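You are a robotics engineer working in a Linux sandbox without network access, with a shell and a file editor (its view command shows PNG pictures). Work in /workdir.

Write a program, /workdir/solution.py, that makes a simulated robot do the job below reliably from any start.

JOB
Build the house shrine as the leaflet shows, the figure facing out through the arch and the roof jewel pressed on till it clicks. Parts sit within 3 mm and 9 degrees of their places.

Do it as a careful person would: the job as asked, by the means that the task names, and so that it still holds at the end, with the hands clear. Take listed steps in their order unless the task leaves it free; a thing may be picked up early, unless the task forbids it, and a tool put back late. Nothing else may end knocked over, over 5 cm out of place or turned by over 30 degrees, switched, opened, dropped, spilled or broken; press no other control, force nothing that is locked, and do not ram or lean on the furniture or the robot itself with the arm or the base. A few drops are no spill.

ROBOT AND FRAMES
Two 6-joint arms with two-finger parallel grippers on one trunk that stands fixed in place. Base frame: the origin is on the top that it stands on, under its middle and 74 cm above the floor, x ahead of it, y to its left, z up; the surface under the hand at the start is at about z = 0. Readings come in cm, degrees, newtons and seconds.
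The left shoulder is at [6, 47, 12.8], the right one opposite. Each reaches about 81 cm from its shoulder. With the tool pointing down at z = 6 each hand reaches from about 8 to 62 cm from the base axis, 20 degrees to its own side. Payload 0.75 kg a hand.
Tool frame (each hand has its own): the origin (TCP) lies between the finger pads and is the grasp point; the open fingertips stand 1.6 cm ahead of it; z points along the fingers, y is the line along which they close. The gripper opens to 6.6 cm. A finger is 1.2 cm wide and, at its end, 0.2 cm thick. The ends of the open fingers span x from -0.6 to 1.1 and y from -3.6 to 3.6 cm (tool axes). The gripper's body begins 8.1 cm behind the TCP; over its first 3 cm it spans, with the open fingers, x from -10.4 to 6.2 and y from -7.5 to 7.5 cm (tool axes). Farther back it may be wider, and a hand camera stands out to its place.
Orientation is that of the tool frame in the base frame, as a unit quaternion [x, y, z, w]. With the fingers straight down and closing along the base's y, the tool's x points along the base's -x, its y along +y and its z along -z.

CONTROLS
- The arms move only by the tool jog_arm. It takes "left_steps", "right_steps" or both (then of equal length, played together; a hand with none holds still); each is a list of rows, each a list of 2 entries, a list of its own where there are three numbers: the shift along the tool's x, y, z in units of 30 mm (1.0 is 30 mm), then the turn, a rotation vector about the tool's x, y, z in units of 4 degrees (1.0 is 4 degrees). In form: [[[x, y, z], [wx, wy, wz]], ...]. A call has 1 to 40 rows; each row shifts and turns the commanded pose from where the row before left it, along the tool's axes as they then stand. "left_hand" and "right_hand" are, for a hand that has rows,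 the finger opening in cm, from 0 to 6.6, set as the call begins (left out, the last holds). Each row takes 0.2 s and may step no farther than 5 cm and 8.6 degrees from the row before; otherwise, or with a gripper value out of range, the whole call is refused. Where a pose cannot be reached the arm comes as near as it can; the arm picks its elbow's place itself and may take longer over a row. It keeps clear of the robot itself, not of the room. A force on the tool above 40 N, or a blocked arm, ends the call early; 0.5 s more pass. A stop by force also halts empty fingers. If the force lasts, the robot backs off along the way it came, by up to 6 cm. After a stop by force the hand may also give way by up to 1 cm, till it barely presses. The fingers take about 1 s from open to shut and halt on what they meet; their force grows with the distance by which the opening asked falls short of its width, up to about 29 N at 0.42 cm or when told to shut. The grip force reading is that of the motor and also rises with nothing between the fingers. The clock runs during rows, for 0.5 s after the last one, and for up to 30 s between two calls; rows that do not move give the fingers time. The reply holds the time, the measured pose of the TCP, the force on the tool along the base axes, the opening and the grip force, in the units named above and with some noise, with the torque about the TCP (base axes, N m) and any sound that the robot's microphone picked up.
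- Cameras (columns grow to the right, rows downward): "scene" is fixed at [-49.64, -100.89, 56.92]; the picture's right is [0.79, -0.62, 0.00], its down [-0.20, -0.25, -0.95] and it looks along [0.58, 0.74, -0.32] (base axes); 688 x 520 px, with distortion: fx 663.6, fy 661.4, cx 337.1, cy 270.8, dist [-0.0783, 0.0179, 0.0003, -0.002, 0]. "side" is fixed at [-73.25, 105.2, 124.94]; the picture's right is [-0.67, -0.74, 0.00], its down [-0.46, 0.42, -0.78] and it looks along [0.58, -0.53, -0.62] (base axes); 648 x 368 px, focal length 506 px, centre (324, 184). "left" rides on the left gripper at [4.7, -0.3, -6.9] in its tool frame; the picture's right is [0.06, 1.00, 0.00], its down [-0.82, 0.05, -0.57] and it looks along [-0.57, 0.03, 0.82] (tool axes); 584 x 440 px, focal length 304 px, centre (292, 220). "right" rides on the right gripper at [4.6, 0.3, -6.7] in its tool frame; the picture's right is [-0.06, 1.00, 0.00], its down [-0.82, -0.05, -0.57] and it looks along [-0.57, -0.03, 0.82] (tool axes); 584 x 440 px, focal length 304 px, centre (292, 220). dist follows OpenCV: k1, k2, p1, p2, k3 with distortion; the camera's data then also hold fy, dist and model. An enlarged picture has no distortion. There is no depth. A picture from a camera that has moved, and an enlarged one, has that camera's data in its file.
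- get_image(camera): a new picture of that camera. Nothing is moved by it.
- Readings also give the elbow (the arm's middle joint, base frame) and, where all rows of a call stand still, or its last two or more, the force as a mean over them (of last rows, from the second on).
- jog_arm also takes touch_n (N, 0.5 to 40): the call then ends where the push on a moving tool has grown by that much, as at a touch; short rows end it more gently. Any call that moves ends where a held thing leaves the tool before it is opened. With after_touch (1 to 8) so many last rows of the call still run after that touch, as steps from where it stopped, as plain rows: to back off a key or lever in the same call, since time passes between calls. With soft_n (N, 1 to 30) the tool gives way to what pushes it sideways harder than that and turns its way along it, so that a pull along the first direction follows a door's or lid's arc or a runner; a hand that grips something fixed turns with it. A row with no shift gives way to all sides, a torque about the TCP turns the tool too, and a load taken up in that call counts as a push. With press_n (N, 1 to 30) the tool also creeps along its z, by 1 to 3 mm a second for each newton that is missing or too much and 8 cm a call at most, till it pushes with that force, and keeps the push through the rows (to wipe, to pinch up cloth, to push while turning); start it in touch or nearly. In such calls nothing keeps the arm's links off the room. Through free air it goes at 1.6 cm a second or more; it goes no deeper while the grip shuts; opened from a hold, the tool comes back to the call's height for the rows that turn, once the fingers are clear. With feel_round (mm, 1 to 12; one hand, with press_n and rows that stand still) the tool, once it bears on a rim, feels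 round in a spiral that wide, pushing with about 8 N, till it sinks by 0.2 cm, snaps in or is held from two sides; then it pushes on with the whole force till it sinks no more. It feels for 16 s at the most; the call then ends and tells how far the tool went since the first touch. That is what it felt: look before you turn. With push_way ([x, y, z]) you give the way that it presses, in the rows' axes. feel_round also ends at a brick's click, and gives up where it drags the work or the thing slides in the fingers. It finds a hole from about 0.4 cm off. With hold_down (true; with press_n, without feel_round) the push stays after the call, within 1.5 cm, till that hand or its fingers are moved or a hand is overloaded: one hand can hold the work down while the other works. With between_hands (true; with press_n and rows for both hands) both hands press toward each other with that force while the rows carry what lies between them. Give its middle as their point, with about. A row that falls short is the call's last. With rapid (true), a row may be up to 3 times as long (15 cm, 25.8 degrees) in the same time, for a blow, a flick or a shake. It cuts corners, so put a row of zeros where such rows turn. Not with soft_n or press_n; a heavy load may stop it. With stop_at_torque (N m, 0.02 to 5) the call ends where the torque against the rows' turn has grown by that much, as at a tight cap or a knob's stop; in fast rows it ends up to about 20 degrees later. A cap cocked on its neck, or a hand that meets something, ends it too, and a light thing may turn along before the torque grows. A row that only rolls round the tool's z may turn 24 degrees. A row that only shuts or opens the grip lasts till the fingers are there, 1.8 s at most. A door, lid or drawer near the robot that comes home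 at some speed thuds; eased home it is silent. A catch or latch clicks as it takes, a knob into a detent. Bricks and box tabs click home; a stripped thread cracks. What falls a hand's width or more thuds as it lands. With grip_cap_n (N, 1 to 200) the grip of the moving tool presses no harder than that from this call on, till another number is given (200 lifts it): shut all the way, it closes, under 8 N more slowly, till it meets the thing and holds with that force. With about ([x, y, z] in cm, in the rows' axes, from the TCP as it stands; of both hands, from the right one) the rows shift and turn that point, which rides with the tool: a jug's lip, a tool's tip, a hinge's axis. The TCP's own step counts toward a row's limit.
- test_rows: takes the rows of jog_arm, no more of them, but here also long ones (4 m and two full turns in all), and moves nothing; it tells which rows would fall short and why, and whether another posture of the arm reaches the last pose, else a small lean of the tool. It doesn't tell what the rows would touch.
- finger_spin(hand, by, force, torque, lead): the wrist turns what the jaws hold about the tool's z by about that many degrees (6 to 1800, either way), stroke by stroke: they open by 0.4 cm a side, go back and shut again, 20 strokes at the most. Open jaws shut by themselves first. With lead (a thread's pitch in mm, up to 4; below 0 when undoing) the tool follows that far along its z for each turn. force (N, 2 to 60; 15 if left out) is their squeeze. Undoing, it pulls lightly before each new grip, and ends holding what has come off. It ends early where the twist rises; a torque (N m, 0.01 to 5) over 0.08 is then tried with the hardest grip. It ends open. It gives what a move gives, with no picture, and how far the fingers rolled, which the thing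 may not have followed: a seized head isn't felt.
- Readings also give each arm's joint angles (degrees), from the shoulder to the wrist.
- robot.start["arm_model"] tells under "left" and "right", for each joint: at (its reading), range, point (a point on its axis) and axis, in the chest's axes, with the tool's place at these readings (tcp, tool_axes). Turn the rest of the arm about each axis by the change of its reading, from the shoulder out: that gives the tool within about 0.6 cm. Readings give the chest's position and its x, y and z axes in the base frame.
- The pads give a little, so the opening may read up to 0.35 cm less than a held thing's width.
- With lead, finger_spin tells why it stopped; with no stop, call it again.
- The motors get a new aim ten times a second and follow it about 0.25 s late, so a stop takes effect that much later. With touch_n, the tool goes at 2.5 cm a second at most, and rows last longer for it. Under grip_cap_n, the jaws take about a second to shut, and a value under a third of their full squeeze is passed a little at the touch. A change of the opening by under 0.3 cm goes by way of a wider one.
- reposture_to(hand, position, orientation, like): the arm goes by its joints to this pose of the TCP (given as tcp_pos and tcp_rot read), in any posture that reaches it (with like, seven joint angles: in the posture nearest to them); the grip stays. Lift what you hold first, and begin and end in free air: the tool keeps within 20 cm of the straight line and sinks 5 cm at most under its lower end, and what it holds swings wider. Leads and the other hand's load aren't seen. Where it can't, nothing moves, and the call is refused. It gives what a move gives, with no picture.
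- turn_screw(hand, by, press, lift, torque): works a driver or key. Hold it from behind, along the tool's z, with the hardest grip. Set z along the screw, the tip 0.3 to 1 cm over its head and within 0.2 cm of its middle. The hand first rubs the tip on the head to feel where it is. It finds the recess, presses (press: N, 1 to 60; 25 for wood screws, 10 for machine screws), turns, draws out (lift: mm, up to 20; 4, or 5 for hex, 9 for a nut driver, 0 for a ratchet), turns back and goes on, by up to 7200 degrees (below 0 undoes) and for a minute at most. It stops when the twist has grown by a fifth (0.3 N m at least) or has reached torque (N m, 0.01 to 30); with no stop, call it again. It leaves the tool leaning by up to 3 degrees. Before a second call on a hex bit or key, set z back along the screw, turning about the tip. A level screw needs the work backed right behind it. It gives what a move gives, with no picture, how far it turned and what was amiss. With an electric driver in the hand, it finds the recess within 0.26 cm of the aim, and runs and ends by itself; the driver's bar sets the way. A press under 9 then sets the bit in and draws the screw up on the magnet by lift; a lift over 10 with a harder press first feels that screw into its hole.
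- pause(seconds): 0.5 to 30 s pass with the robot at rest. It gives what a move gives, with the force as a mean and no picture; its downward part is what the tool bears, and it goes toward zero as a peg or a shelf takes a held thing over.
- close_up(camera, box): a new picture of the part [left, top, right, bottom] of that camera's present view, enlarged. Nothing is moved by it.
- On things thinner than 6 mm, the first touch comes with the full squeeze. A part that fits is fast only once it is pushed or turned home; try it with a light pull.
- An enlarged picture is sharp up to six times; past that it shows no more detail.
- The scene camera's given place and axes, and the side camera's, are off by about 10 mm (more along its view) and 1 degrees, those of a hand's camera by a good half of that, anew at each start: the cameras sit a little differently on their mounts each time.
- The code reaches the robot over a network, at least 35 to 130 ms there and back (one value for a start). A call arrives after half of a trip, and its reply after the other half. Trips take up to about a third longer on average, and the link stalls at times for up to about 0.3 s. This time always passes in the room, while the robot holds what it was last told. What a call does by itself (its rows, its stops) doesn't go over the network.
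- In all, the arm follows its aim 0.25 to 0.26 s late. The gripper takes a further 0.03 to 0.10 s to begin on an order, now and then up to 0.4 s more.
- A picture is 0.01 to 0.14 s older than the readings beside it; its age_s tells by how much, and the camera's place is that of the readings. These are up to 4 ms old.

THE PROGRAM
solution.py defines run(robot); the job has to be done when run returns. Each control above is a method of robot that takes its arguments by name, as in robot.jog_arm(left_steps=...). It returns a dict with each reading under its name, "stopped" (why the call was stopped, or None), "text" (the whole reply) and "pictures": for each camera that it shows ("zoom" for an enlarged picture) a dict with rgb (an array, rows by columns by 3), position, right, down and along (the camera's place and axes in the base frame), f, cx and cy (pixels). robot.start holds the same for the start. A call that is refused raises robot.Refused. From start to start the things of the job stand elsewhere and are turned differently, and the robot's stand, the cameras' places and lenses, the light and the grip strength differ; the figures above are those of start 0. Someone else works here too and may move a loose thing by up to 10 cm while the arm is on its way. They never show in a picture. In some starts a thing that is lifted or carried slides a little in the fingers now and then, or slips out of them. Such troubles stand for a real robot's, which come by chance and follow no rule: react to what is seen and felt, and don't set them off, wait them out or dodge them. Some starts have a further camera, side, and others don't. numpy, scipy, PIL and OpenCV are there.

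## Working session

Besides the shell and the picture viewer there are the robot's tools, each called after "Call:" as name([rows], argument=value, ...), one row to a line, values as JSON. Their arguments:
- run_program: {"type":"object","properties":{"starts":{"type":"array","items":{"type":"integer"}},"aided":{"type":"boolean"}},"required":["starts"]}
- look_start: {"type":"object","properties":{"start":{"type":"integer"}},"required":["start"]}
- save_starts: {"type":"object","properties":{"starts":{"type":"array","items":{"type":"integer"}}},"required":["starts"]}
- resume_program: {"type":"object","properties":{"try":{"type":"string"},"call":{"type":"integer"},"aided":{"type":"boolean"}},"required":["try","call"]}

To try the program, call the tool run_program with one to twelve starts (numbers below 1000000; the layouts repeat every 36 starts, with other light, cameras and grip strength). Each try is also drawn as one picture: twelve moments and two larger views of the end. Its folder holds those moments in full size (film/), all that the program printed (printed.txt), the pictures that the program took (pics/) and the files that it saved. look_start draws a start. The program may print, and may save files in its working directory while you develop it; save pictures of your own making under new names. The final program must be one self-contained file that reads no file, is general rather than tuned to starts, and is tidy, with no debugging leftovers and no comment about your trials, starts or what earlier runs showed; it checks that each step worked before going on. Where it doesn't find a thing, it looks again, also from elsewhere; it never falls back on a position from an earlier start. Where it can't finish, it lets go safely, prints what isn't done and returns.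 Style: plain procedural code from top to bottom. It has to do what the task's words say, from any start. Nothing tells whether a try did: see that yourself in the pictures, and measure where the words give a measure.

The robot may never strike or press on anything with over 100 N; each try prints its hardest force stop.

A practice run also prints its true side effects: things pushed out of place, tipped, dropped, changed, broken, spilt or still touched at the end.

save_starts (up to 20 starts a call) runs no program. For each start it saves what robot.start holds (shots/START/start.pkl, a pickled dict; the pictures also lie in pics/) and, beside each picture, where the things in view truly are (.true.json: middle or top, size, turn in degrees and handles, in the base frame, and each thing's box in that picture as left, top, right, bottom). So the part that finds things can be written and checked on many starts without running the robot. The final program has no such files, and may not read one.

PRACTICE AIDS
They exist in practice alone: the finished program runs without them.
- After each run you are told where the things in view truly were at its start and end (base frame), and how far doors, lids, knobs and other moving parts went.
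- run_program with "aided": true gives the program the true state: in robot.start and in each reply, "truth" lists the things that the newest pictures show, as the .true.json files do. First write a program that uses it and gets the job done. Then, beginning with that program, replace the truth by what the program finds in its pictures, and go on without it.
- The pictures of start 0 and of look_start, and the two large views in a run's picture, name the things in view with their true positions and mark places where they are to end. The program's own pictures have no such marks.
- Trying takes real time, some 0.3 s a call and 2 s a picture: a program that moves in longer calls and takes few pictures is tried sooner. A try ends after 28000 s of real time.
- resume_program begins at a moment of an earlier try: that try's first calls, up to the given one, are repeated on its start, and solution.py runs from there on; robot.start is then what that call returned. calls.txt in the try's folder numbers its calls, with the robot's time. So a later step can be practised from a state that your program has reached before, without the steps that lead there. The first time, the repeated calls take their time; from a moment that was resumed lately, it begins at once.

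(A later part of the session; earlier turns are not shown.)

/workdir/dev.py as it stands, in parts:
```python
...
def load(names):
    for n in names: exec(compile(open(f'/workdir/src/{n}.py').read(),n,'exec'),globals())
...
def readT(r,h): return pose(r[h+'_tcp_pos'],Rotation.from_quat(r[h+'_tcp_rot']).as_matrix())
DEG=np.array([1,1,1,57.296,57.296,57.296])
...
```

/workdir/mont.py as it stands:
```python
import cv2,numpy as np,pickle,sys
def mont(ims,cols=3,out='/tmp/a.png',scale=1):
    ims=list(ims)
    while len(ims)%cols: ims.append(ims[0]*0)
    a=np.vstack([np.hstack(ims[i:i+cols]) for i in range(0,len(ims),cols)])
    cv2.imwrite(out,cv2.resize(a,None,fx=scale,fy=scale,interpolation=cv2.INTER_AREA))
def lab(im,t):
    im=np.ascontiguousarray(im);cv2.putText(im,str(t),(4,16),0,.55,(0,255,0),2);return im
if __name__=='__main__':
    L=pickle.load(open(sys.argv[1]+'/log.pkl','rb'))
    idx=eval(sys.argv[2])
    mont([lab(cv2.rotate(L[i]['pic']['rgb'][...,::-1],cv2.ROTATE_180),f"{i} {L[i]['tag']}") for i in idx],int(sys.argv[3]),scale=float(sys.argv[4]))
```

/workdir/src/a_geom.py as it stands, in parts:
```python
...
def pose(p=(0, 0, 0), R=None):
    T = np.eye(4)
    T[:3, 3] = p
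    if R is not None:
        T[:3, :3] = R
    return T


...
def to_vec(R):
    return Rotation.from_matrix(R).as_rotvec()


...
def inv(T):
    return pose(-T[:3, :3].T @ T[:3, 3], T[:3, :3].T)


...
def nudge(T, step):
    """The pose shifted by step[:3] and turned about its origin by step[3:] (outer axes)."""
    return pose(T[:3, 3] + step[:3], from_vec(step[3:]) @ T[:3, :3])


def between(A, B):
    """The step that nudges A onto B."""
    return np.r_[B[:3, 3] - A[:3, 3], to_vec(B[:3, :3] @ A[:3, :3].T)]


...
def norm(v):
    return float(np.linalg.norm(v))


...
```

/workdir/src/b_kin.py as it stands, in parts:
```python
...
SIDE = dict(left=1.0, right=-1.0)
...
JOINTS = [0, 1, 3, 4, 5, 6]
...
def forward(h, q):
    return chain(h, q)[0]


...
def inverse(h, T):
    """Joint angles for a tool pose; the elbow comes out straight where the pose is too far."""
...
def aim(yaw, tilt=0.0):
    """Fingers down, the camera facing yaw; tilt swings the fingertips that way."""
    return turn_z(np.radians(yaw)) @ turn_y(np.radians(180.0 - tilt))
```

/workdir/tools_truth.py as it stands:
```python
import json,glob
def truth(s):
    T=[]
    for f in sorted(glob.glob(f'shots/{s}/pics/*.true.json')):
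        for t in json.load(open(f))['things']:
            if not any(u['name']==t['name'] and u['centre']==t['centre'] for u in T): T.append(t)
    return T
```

View /tmp/a1.png

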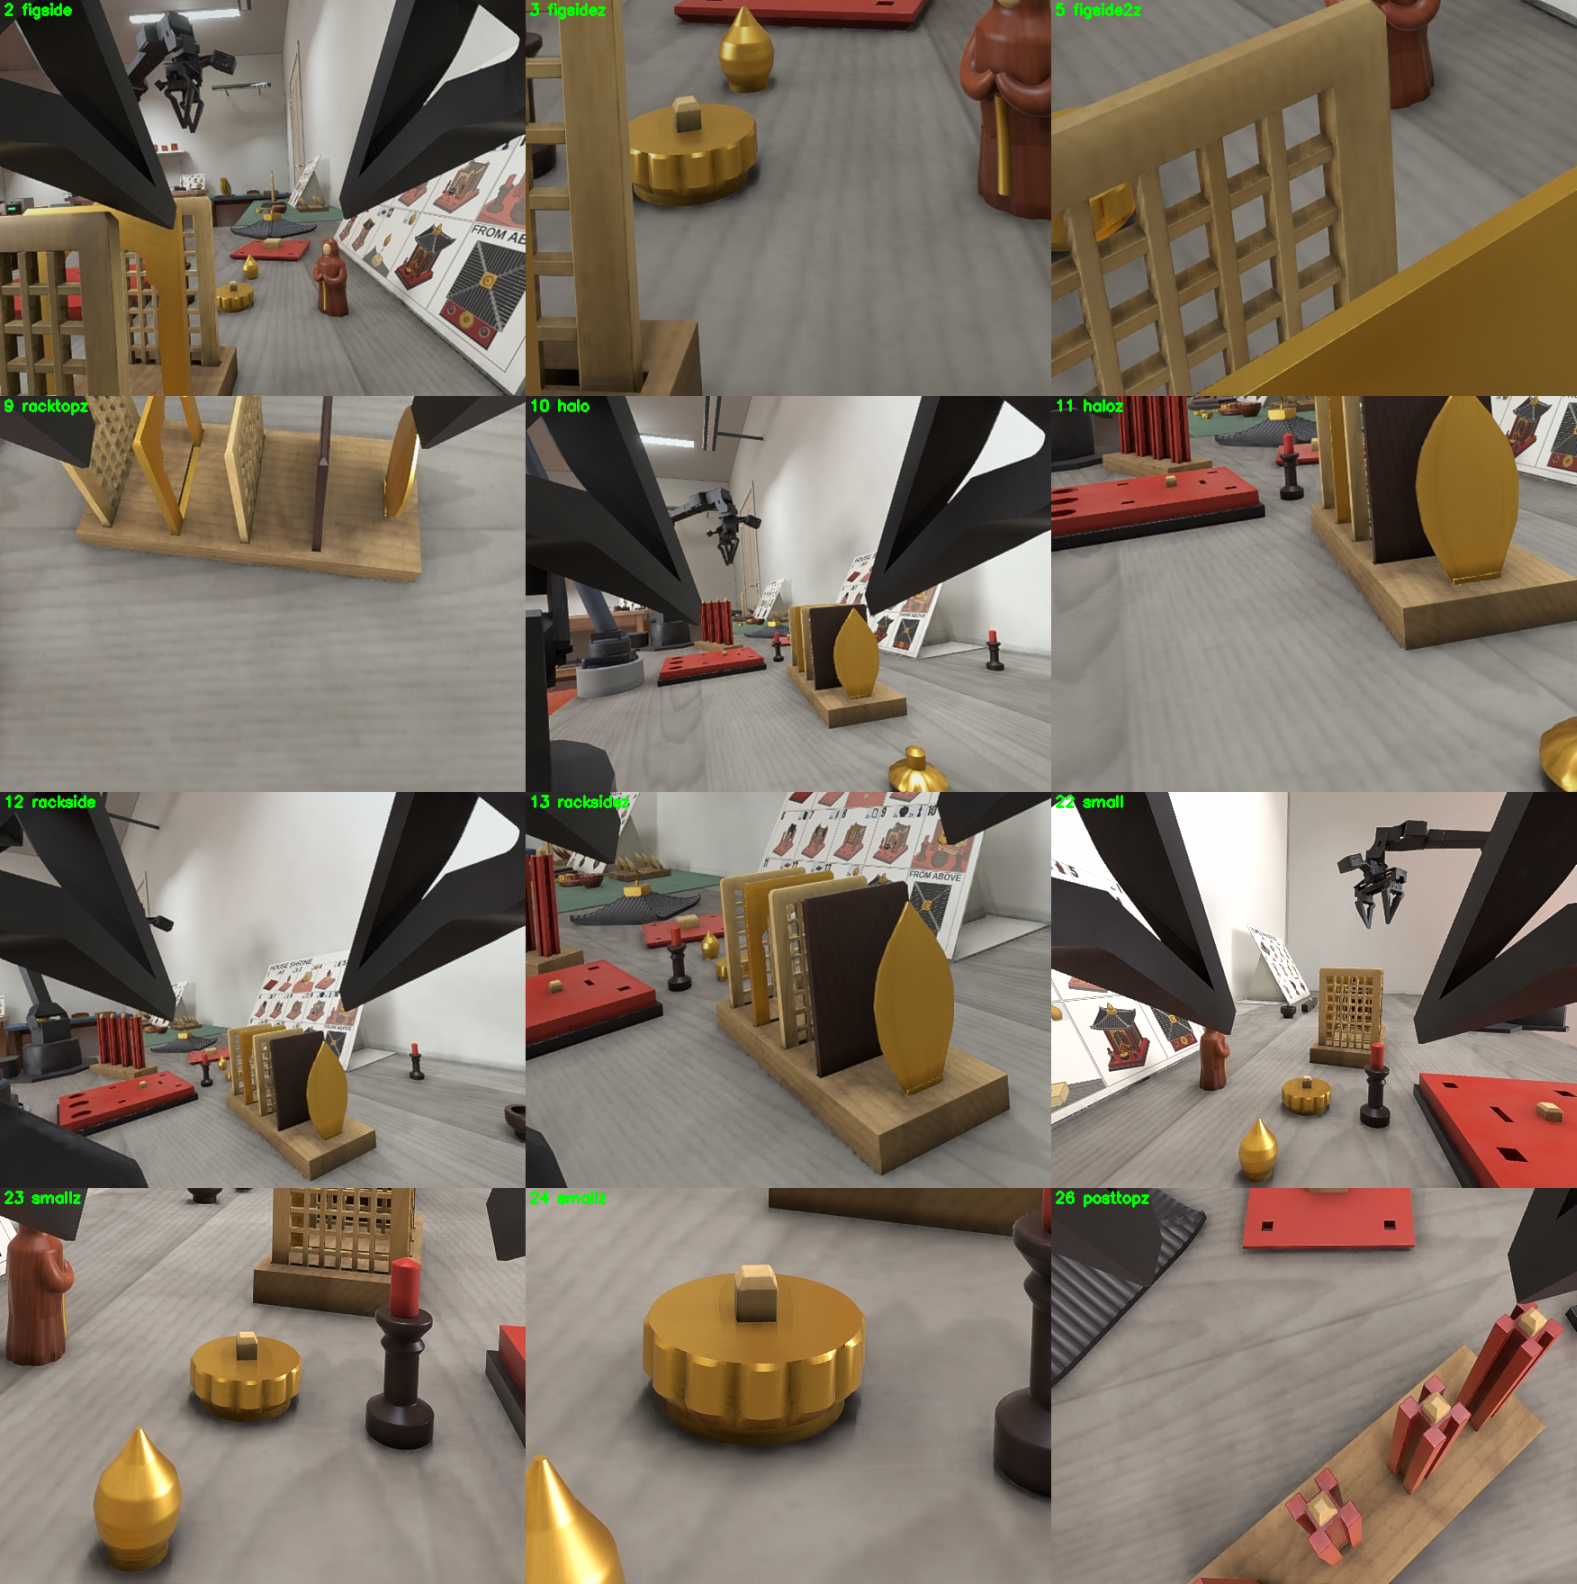

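View /tmp/a.png

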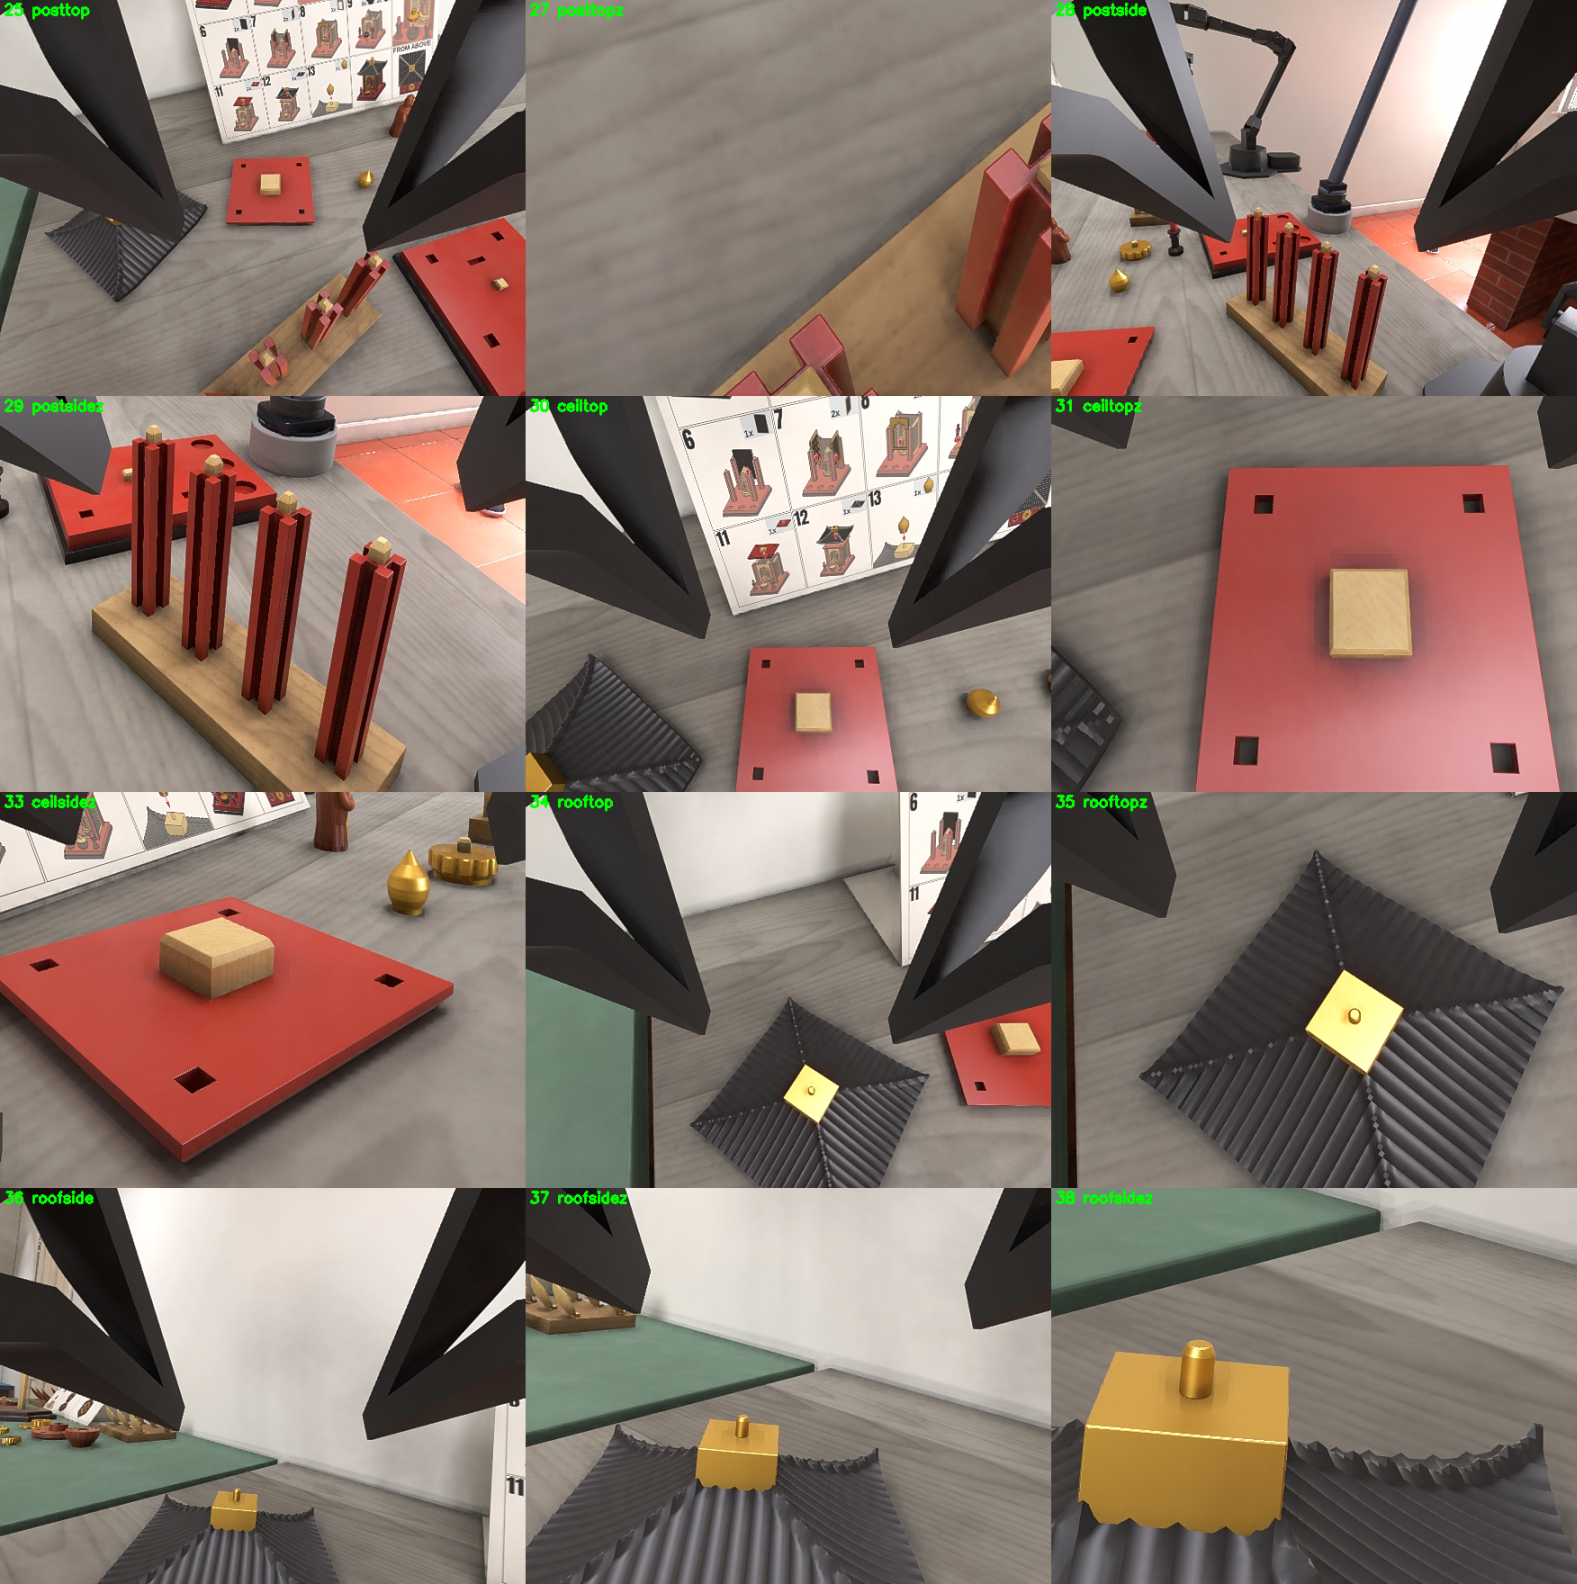

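```bash
cd /workdir; cat > /tmp/h.py <<'E'
from dev import *
for s in (0,15):
  L,B=pickle.load(open(f'runs/009_start{s}/L.pkl','rb'))
  print(s)
  for Q,r in L:
    print(round(r['time_s'],1),*[inverse(h,readT(r,h))-Q[h] for h in SIDE])
print(L[0][1])
E
python3 /tmp/h.py; python3 - <<'E'
import sys; sys.path.insert(0,'/workdir')
import os; os.chdir('/workdir')
from tools_truth import *
print(truth(0)[0])
E
```

```text
0
4.9 [-0.2   0.32 -0.31  0.09 -0.21 -0.04] [-0.33  0.23 -0.06  0.05 -0.21 -0.18]
5.8 [ 0.02  0.05 -0.32 -0.21 -0.16  0.06] [-0.27 -0.12 -0.14 -0.13 -0.49 -0.11]
6.6 [-0.25 -0.29 -0.34 -0.13 -0.26 -0.18] [-0.19 -0.42  0.16 -0.12 -0.64 -0.01]
7.7 [-0.32 -0.66 -0.17  0.12 -0.48 -0.35] [-0.31 -0.68 -0.01 -0.02 -0.41 -0.35]
8.6 [-0.35 -0.74 -0.41 -0.05 -0.21 -0.25] [-0.43 -0.99 -0.04  0.04 -0.39 -0.44]
9.4 [-0.1  -0.91 -0.29 -0.26 -0.3   0.11] [-0.2  -1.28 -0.04 -0.14 -0.41 -0.21]
10.3 [-0.04 -1.   -0.16 -0.08 -0.47 -0.28] [-0.36 -1.15 -0.14  0.01 -0.38 -0.37]
11.3 [-0.31 -1.06 -0.11  0.   -0.52 -0.57] [-0.51 -1.31  0.13  0.09 -0.55 -0.51]
12.2 [ 0.   -0.7   0.18  0.26 -0.11 -0.25] [-0.25 -0.88  0.38  0.16 -0.07 -0.15]
13.0 [ 0.03 -0.27  0.32  0.32  0.1  -0.24] [-0.12 -0.63  0.69  0.32  0.08 -0.03]
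13.8 [-0.14 -0.12  0.4   0.32  0.13 -0.4 ] [-0.   -0.29  0.56  0.21  0.35  0.06]
14.6 [-0.13  0.22  0.35  0.11  0.38 -0.42] [0.14 0.04 0.68 0.21 0.31 0.22]
15.5 [-0.09  0.48  0.55  0.35  0.05 -0.39] [0.21 0.28 0.88 0.04 0.24 0.25]
16.4 [-0.09  0.72  0.19  0.24  0.38 -0.16] [ 0.12  0.51  0.9   0.05 -0.01  0.14]
17.2 [-0.16  0.74  0.17  0.22  0.53 -0.36] [0.14 0.61 0.86 0.19 0.12 0.15]
18.1 [-0.27  0.7   0.29  0.42  0.48 -0.48] [0.1  0.51 0.77 0.12 0.09 0.12]
18.9 [-0.04  0.46  0.55  0.21  0.2  -0.29] [-0.02  0.52  0.79  0.22  0.15 -0.01]
19.8 [-0.22  0.62  0.47  0.44  0.41 -0.48] [0.1  0.23 0.94 0.17 0.08 0.08]
20.6 [-0.    0.62  0.43  0.19  0.33 -0.31] [-0.03  0.54  0.77  0.25  0.43 -0.07]
21.7 [0.14 0.49 0.47 0.06 0.26 0.01] [-0.03  0.39  0.85  0.33  0.24 -0.09]
22.5 [-0.13  0.69  0.21  0.16  0.54 -0.28] [-0.23  0.48  0.95  0.53  0.22 -0.34]
23.3 [-0.28  0.39  0.47  0.43  0.09 -0.43] [-0.07  0.44  0.96  0.21  0.17 -0.24]
24.2 [-0.19  0.55  0.44  0.43  0.24 -0.38] [-0.2   0.33  0.84  0.43  0.06 -0.28]
25.1 [-0.31  0.61  0.38  0.46  0.26 -0.57] [-0.01  0.48  0.88  0.17  0.16 -0.14]
26.0 [-0.44  0.22 -0.03  0.13 -0.09 -0.45] [-0.28  0.11  0.48 -0.13 -0.23 -0.42]
26.8 [-0.46 -0.12 -0.32  0.16 -0.15 -0.34] [-0.18 -0.17  0.17 -0.01 -0.37 -0.28]
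27.6 [-0.04 -0.41 -0.27 -0.2  -0.27 -0.03] [-0.17 -0.47 -0.13  0.02 -0.2  -0.13]
28.5 [-0.25 -0.76 -0.32  0.02 -0.27 -0.29] [-0.14 -0.8  -0.12  0.07 -0.06 -0.17]
29.3 [-0.15 -0.8  -0.39 -0.19 -0.08 -0.18] [-0.15 -1.07 -0.25  0.06 -0.22 -0.01]
30.2 [-0.31 -0.83 -0.41  0.04 -0.18 -0.25] [-0.18 -1.35 -0.02  0.12 -0.35  0.  ]
31.0 [-0.21 -1.04 -0.2  -0.15 -0.36 -0.13] [-0.18 -1.5   0.09  0.09 -0.45  0.03]
31.8 [-0.32 -1.25 -0.05  0.08 -0.45 -0.19] [-0.15 -1.15 -0.17  0.09 -0.18 -0.02]
32.7 [-0.26 -1.06 -0.25 -0.02 -0.27 -0.12] [-0.25 -1.21 -0.13  0.08 -0.3   0.01]
33.8 [-0.13 -1.13 -0.12 -0.13 -0.42 -0.07] [-0.2  -1.25 -0.03  0.13 -0.41 -0.27]
37.6 [-0.05 -0.96  0.04 -0.2  -0.18 -0.  ] [-0.05 -1.2   0.16  0.04 -0.33 -0.13]
41.5 [-0.07 -0.94  0.12 -0.14 -0.18 -0.02] [-0.11 -1.16  0.28  0.1  -0.38 -0.18]
45.3 [-0.07 -0.92  0.17 -0.09 -0.16 -0.01] [-0.09 -1.21  0.42  0.1  -0.48 -0.16]
15
4.8 [ 0.33  0.67 -0.44 -0.56 -0.19  0.07] [-0.19  0.21 -0.24 -0.01 -0.12 -0.04]
5.6 [ 0.2   0.37 -0.43 -0.45 -0.11 -0.03] [-0.2  -0.15  0.14 -0.12 -0.48 -0.05]
6.5 [ 0.1   0.08 -0.14 -0.34 -0.31 -0.09] [-0.19 -0.39 -0.05 -0.01 -0.26 -0.25]
7.3 [ 0.19 -0.19 -0.49 -0.34 -0.1  -0.13] [-0.28 -0.71  0.05 -0.02 -0.45 -0.32]
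8.1 [ 0.27 -0.48 -0.23 -0.52 -0.37  0.07] [-0.02 -0.98 -0.01 -0.3  -0.36 -0.06]
8.8 [ 0.07 -0.81 -0.16 -0.46 -0.42 -0.11] [-0.24 -1.15 -0.15 -0.17 -0.26 -0.13]
9.6 [ 0.29 -0.76 -0.15 -0.64 -0.38  0.12] [-0.31 -1.51  0.29 -0.01 -0.72 -0.18]
10.4 [ 0.07 -0.75 -0.17 -0.48 -0.32 -0.11] [-0.02 -1.41  0.18 -0.32 -0.39 -0.15]
11.1 [ 0.5  -0.38  0.22 -0.21 -0.03  0.31] [ 0.25 -0.99  0.48  0.01  0.05  0.24]
11.9 [ 0.45 -0.05  0.51 -0.09  0.22  0.51] [ 0.09 -0.62  0.62  0.24  0.21  0.07]
12.8 [ 0.35  0.26  0.73 -0.09 -0.05  0.37] [ 0.14 -0.33  0.74  0.17  0.1   0.2 ]
13.5 [0.28 0.56 0.49 0.02 0.09 0.34] [ 0.14 -0.05  0.83  0.09  0.05  0.2 ]
14.3 [ 0.51  0.84  0.59 -0.45  0.01  0.52] [0.11 0.25 0.72 0.21 0.06 0.06]
15.1 [ 0.57  0.99  0.45 -0.42  0.24  0.56] [ 0.01  0.45  0.69  0.24  0.15 -0.06]
15.8 [ 0.56  0.97  0.56 -0.4   0.15  0.53] [ 0.04  0.45  0.77  0.27  0.05 -0.05]
16.6 [ 0.45  0.85  0.56 -0.23  0.04  0.45] [ 0.16  0.5   0.71 -0.04  0.13  0.17]
17.4 [ 0.38  0.99  0.38 -0.08  0.27  0.37] [0.11 0.34 0.74 0.15 0.03 0.11]
18.2 [ 0.45  0.85  0.44 -0.45  0.04  0.49] [-0.12  0.46  0.76  0.28  0.24 -0.13]
18.9 [ 0.73  0.82  0.63 -0.39  0.13  0.85] [ 0.17  0.27  0.85 -0.02  0.12  0.11]
19.7 [ 0.52  1.02  0.52 -0.2   0.21  0.63] [0.09 0.47 0.83 0.17 0.13 0.01]
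20.5 [ 0.65  0.93  0.66 -0.44  0.05  0.71] [ 0.04  0.23  0.91  0.41  0.05 -0.09]
21.2 [ 0.38  0.84  0.63 -0.14  0.03  0.43] [ 0.03  0.49  0.65  0.25  0.28 -0.04]
22.0 [ 0.64  0.93  0.52 -0.42  0.34  0.74] [ 0.08  0.6   0.62  0.1   0.44 -0.04]
22.8 [ 0.42  0.95  0.45 -0.09  0.24  0.63] [-0.22  0.36  0.9   0.35  0.04 -0.38]
23.5 [ 0.28  0.4   0.18 -0.36 -0.25  0.45] [-0.28 -0.08  0.62  0.07 -0.29 -0.39]
24.3 [ 0.52  0.16 -0.04 -0.65 -0.3   0.58] [-0.43 -0.34  0.32  0.07 -0.51 -0.52]
25.1 [ 0.41 -0.15 -0.12 -0.6  -0.35  0.5 ] [-0.39 -0.62 -0.02  0.15 -0.23 -0.45]
25.9 [ 0.21 -0.44 -0.24 -0.58 -0.23  0.22] [-0.35 -0.95 -0.08  0.08 -0.21 -0.39]
26.6 [ 0.19 -0.76 -0.05 -0.41 -0.35  0.14] [-0.06 -1.22  0.18 -0.05 -0.44 -0.07]
27.4 [ 0.49 -0.82 -0.05 -0.66 -0.3   0.49] [-0.04 -1.26 -0.11 -0.19 -0.19  0.  ]
28.1 [ 0.25 -0.83 -0.18 -0.52 -0.26  0.4 ] [-0.27 -1.45  0.12 -0.11 -0.42 -0.19]
28.9 [ 0.12 -0.97  0.08 -0.38 -0.48  0.31] [-0.23 -1.45  0.18 -0.02 -0.42 -0.11]
29.8 [ 0.45 -0.91 -0.03 -0.53 -0.35  0.44] [-0.1  -1.4   0.19 -0.02 -0.37 -0.42]
30.6 [ 0.34 -0.78 -0.04 -0.71 -0.26  0.35] [-0.27 -1.43  0.12 -0.13 -0.37 -0.47]
34.3 [ 0.3  -0.72  0.09 -0.6  -0.25  0.17] [-0.05 -1.42  0.29 -0.17 -0.38 -0.25]
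38.1 [ 0.4  -0.68  0.16 -0.64 -0.19  0.27] [-0.1  -1.38  0.39 -0.12 -0.42 -0.3 ]
41.9 [ 0.43 -0.71  0.26 -0.64 -0.27  0.3 ] [-0.06 -1.3   0.4  -0.16 -0.36 -0.37]
{'stopped': None, 'time_s': 4.8, 'left_tcp_pos': [24.97, 24.68, 25.58], 'left_tcp_rot': [0.344, 0.939, 0.006, -0.006], 'left_ft_force': [1.2, -1.3, 1.2], 'left_wrist_torque': [-0.07, -0.03, -0.01], 'left_finger_gap': 6.58, 'left_gripper_force': 0.1, 'left_joint angles': [49.8, -11.8, 0.0, 97.6, -0.2, 95.1, 9.4], 'left_elbow': [5.79, 47.36, 43.44], 'right_tcp_pos': [24.9, -24.87, 25.71], 'right_tcp_rot': [-0.341, 0.94, -0.001, -0.007], 'right_ft_force': [1.8, 2.0, 0.8], 'right_wrist_torque': [0.03, -0.09, 0.03], 'right_finger_gap': 6.59, 'right_gripper_force': 0.1, 'right_joint angles': [49.4, -12.3, 0.0, 97.9, 0.2, 95.2, 9.5], 'right_elbow': [5.65, -47.45, 43.24], "left joints allow a turn about the tool's z of": [180.0, -160.0], "right joints allow a turn about the tool's z of": [160.0, -180.0], 'chest position': [0.0, -0.02, 12.81], 'chest axes': [[1.0, 0.0, 0.0], [0.0, 1.0, 0.0], [0.0, 0.0, 1.0]]}
{'name': 'shrine base', 'centre': [17.3, 3.4, 1.7], 'size': [15.0, 19.6, 3.3], 'yaw': -88.0, 'tilt': 0, 'foot_top_z': [0.0, 3.3]}
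```

```bash
cd /workdir; cat > /tmp/h.py <<'E'
from dev import *
for s in (15,):
  L,B=pickle.load(open(f'runs/009_start{s}/L.pkl','rb'))
  print(s)
  h='left'
  for Q,r in L:
    q=np.array(r[h+'_joint angles'])[JOINTS]
    print(round(r['time_s'],1),q-Q[h],between(forward(h,Q[h]),readT(r,h))*DEG*[10,10,10,1,1,1],between(forward(h,q),readT(r,h))*DEG*[10,10,10,1,1,1])
E
python3 /tmp/h.py
```

```text
15
4.8 [ 0.32  0.66 -0.48 -0.5  -0.18 -0.08] [ 2.48 -2.51 -1.13  0.39 -0.4  -0.22] [ 0.05  0.14 -0.24  0.07 -0.02  0.14]
5.6 [ 0.22  0.36 -0.48 -0.5  -0.08 -0.08] [ 2.08 -1.56  0.29  0.16 -0.45 -0.2 ] [-0.07 -0.01 -0.32 -0.    0.06  0.07]
6.5 [ 0.12  0.06 -0.18 -0.4  -0.28 -0.18] [ 1.6  -0.86  0.26 -0.07 -0.5  -0.17] [-0.09 -0.1  -0.28 -0.01  0.06  0.1 ]
7.3 [ 0.22 -0.24 -0.38 -0.3  -0.08 -0.18] [ 1.14 -1.01  3.4  -0.39 -0.75 -0.3 ] [ 0.55 -0.24  0.34 -0.03 -0.08  0.09]
8.1 [ 0.22 -0.54 -0.18 -0.6  -0.38  0.02] [ 1.   -0.51  3.38 -0.5  -1.09 -0.18] [-0.27 -0.55 -0.05 -0.03  0.07 -0.01]
8.8 [ 0.02 -0.74 -0.18 -0.4  -0.38 -0.18] [ 1.18  0.55  4.63 -0.8  -1.23 -0.15] [-0.09  0.04  0.25 -0.03 -0.11  0.03]
9.6 [ 0.32 -0.74 -0.08 -0.7  -0.38  0.02] [ 0.77  0.26  4.22 -0.6  -1.3  -0.15] [ 0.03 -0.22  0.42 -0.1  -0.    0.13]
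10.4 [ 0.12 -0.74 -0.08 -0.5  -0.38 -0.18] [ 1.18  0.62  4.28 -0.68 -1.14 -0.16] [ 0.18  0.01  0.51 -0.03 -0.02  0.11]
11.1 [ 0.52 -0.34  0.22 -0.2   0.02  0.22] [-2.23  0.06  0.72  0.01 -0.3  -0.19] [ 0.16 -0.01  0.16 -0.05 -0.07  0.11]
11.9 [ 0.42 -0.04  0.52 -0.1   0.32  0.42] [-3.12  0.85 -2.17  0.63  0.33  0.05] [ 0.06 -0.42  0.08 -0.09 -0.07  0.06]
12.8 [ 0.42  0.26  0.72 -0.1  -0.08  0.32] [-2.2   0.49 -4.92  0.82  0.51  0.03] [ 0.16  0.29 -0.03  0.04  0.03  0.13]
13.5 [0.32 0.56 0.52 0.   0.12 0.32] [-1.66 -0.31 -5.2   0.89  0.73  0.05] [ 0.19 -0.09  0.15 -0.05 -0.02  0.06]
14.3 [ 0.52  0.86  0.52 -0.4   0.02  0.52] [-0.9  -0.46 -7.14  1.42  0.54  0.02] [ 0.01  0.31 -0.19  0.06 -0.02  0.01]
15.1 [ 0.52  1.06  0.42 -0.4   0.32  0.52] [-1.22 -0.76 -7.21  1.58  0.74  0.01] [-0.16 -0.15  0.21 -0.08 -0.09 -0.01]
15.8 [ 0.62  0.96  0.62 -0.3   0.12  0.52] [-1.22 -0.81 -7.73  1.55  0.76 -0.01] [ 0.54  0.3   0.29  0.05 -0.09  0.07]
16.6 [ 0.52  0.86  0.52 -0.3   0.12  0.42] [-1.1  -1.   -7.2   1.25  0.76  0.01] [ 0.16 -0.05 -0.14 -0.08  0.02  0.09]
17.4 [ 0.42  0.96  0.32 -0.1   0.32  0.42] [-1.16 -1.24 -7.01  1.28  1.01 -0.01] [ 0.1   0.01 -0.43  0.01  0.04 -0.02]
18.2 [ 0.52  0.86  0.42 -0.4   0.12  0.52] [-0.19 -0.94 -6.66  1.29  0.54  0.08] [ 0.5   0.17 -0.04 -0.02 -0.08  0.04]
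18.9 [ 0.72  0.86  0.62 -0.3   0.12  0.72] [-1.99 -1.38 -7.55  1.4   0.76  0.17] [ 0.07  0.26  0.17  0.03 -0.08  0.13]
19.7 [ 0.52  1.06  0.52 -0.1   0.32  0.52] [-1.27 -1.57 -8.09  1.41  1.03  0.14] [ 0.44 -0.01  0.22 -0.05 -0.17  0.12]
20.5 [ 0.62  0.96  0.62 -0.4   0.12  0.62] [-1.12 -1.51 -8.37  1.46  0.79  0.12] [ 0.01 -0.08 -0.04 -0.02 -0.07  0.06]
21.2 [ 0.42  0.86  0.62 -0.2   0.12  0.42] [-0.84 -1.3  -7.79  1.16  0.93  0.07] [ 0.15 -0.22  0.09 -0.12 -0.02  0.04]
22.0 [ 0.62  0.96  0.52 -0.4   0.32  0.62] [-1.43 -1.23 -7.75  1.53  0.94  0.17] [-0.15  0.06  0.18 -0.01 -0.01  0.1 ]
22.8 [ 0.42  0.96  0.42 -0.1   0.22  0.52] [-0.99 -1.72 -7.55  1.2   1.09  0.22] [-0.18  0.09 -0.11  0.02  0.04  0.1 ]
23.5 [ 0.32  0.46  0.12 -0.4  -0.18  0.42] [ 0.87 -1.23 -2.95  0.44 -0.01  0.21] [-0.01  0.09  0.01 -0.08 -0.02  0.06]
24.3 [ 0.52  0.16 -0.08 -0.7  -0.28  0.52] [ 0.76 -1.5  -0.39  0.25 -0.58  0.14] [-0.18 -0.1  -0.17 -0.03  0.05  0.05]
25.1 [ 0.42 -0.14 -0.18 -0.6  -0.28  0.32] [ 0.78 -0.91  1.63 -0.1  -0.84  0.16] [ 0.06 -0.02 -0.21 -0.03 -0.01  0.19]
25.9 [ 0.22 -0.44 -0.18 -0.5  -0.18  0.12] [ 0.93  0.33  3.71 -0.31 -1.03  0.08] [ 0.45 -0.08  0.39 -0.04 -0.13  0.12]
26.6 [ 0.22 -0.74 -0.08 -0.4  -0.38  0.22] [ 0.01  0.72  4.25 -0.6  -1.07 -0.  ] [-0.01  0.31 -0.07  0.05  0.02 -0.04]
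27.4 [ 0.52 -0.84 -0.08 -0.7  -0.28  0.52] [-0.69  0.46  4.54 -0.47 -1.26  0.07] [ 0.01 -0.03 -0.25  0.    0.05 -0.01]
28.1 [ 0.32 -0.84 -0.08 -0.5  -0.38  0.32] [ 0.04  0.76  5.19 -0.63 -1.22  0.2 ] [0.24 0.33 0.45 0.03 0.01 0.15]
28.9 [ 0.22 -0.94  0.12 -0.4  -0.38  0.22] [-0.    1.1   4.5  -0.79 -1.18  0.23] [ 0.58 -0.03  0.37 -0.14 -0.09  0.19]
29.8 [ 0.42 -0.94 -0.08 -0.5  -0.28  0.42] [-0.82  0.29  4.77 -0.65 -1.24  0.04] [ 0.06 -0.19 -0.37  0.02 -0.02 -0.  ]
30.6 [ 0.32 -0.74  0.02 -0.6  -0.28  0.22] [ 0.08  1.04  4.09 -0.36 -1.24  0.06] [ 0.17  0.15  0.52  0.01 -0.13  0.11]
34.3 [ 0.32 -0.74  0.12 -0.6  -0.28  0.22] [-0.22  1.14  3.09 -0.28 -1.02 -0.09] [ 0.07  0.01  0.04  0.02  0.02 -0.03]
38.1 [ 0.42 -0.74  0.22 -0.6  -0.28  0.22] [-0.72  1.14  2.59 -0.14 -0.95 -0.09] [0.15 0.1  0.05 0.09 0.02 0.07]
41.9 [ 0.42 -0.64  0.32 -0.6  -0.28  0.22] [-0.92  1.14  2.19 -0.14 -0.95 -0.09] [ 0.01  0.03  0.67 -0.07 -0.1   0.07]
```

```bash
cd /workdir; cat > exp/e2.py <<'E'
import pickle
def run(robot):
    r=robot.start; rd=lambda r,h:pose(r[h+'_tcp_pos'],Rotation.from_quat(r[h+'_tcp_rot']).as_matrix())
    cmd={h:rd(r,h) for h in SIDE}; L=[]
    def go(tg,tag,hold=0,**kw):
        n=1
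        for h,T in tg.items():
            d=between(cmd[h],T);n=max(n,int(norm(d[:3])/2)+1,int(np.degrees(norm(d[3:]))/5)+1)
        rows={}
        for h,T in tg.items():
            rows[h]=[];A=cmd[h];D=between(A,T)
            for i in range(1,n+1):
                X=nudge(A,D*i/n);d=inv(cmd[h])@X;cmd[h]=X
                rows[h].append([(d[:3,3]/3).tolist(),(np.degrees(to_vec(d[:3,:3]))/4).tolist()])
            rows[h]+=[[[0,0,0],[0,0,0]]]*hold
        r=robot.jog_arm(**{h+'_steps':rows[h] for h in tg},**kw)
        if r['stopped']: print('STOP',r['stopped'])
        L.append((tag,dict(cmd),{k:v for k,v in r.items() if k not in('pictures','truth')}))
    go(dict(left=pose((30,10,25),aim(-40)),right=pose((35,-30,27),aim(20))),'a')
    def st(d,n,tag,hold=0):
        for _ in range(n): go({h:nudge(cmd[h],np.r_[d[:3],np.radians(d[3:])]) for h in SIDE},tag,hold)
    st([0,0,-3,0,0,0],1,'down')
    st([0]*6,6,'zero')
    st([0,0,-.05,0,0,0],16,'z')
    st([.03,0,0,0,0,0],16,'+x')
    st([-.03,0,0,0,0,0],20,'-x')
    st([0,.03,0,0,0,0],16,'+y')
    st([0,-.03,0,0,0,0],20,'-y')
    st([0,0,0,.05,0,0],16,'rx')
    st([0,0,0,0,0,.05],12,'rz')
    st([0,0,-.2,0,0,0],10,'zz')
    st([0,0,-.2,0,0,0],10,'zzh',3)
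    pickle.dump(L,open('L.pkl','wb'))
E
cat src/a_geom.py src/b_kin.py exp/e2.py > solution.py
```

```text
(no output)
```

Call:
run_program(starts=[0])

```text
start 0: the program ran to its end; ended at 131 s after 144 calls; force stops 0; side effects: none; picture: runs/010_start0/film.png
truly, at the start (base frame, cm): shrine base middle [17.3, 3.4, 1.7], turned -88.0 degrees; lotus seat middle [37.3, 0.4, 1.3], turned -165.0 degrees; robed figure middle [47.5, -1.9, 3.7], turned -47.0 degrees; leaf halo middle [32.0, -29.4, 6.6], turned -7.0 degrees; lattice panel middle [34.1, -11.7, 6.5], turned -7.0 degrees; arch panel middle [33.6, -16.1, 6.5], turned -7.0 degrees; lattice panel middle [33.1, -20.5, 6.5], turned -7.0 degrees; plain panel middle [32.6, -24.8, 6.5], turned -7.0 degrees; grooved post middle [17.2, 33.8, 8.0], turned -68.0 degrees; grooved post middle [19.0, 29.1, 8.0], turned -68.0 degrees; grooved post middle [20.9, 24.5, 8.0], turned -68.0 degrees; grooved post middle [22.8, 19.8, 8.0], turned -68.0 degrees; ceiling board middle [42.1, 22.8, 1.2], turned -107.0 degrees; shrine roof middle [42.6, 44.2, 3.0], turned -51.0 degrees; candlestick middle [31.4, 1.8, 3.2], turned -53.0 degrees; candlestick middle [60.2, -25.0, 3.2], turned 144.0 degrees
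truly, at the end (base frame, cm): shrine base middle [17.3, 3.4, 1.7], turned -88.0 degrees; lotus seat middle [37.3, 0.4, 1.3], turned -165.0 degrees; robed figure middle [47.5, -1.9, 3.7], turned -47.0 degrees; leaf halo middle [32.0, -29.4, 6.6], turned -7.0 degrees; lattice panel middle [34.1, -11.7, 6.5], turned -7.0 degrees; arch panel middle [33.6, -16.1, 6.5], turned -7.0 degrees; lattice panel middle [33.1, -20.5, 6.5], turned -7.0 degrees; plain panel middle [32.6, -24.8, 6.5], turned -7.0 degrees; grooved post middle [17.2, 33.8, 8.0], turned -68.0 degrees; grooved post middle [19.0, 29.1, 8.0], turned -68.0 degrees; grooved post middle [20.9, 24.5, 8.0], turned -68.0 degrees; grooved post middle [22.8, 19.8, 8.0], turned -68.0 degrees; ceiling board middle [42.1, 22.8, 1.2], turned -107.0 degrees; shrine roof middle [42.6, 44.2, 3.0], turned -51.0 degrees; candlestick middle [31.4, 1.8, 3.2], turned -53.0 degrees; candlestick middle [60.2, -25.0, 3.2], turned 144.0 degrees
```

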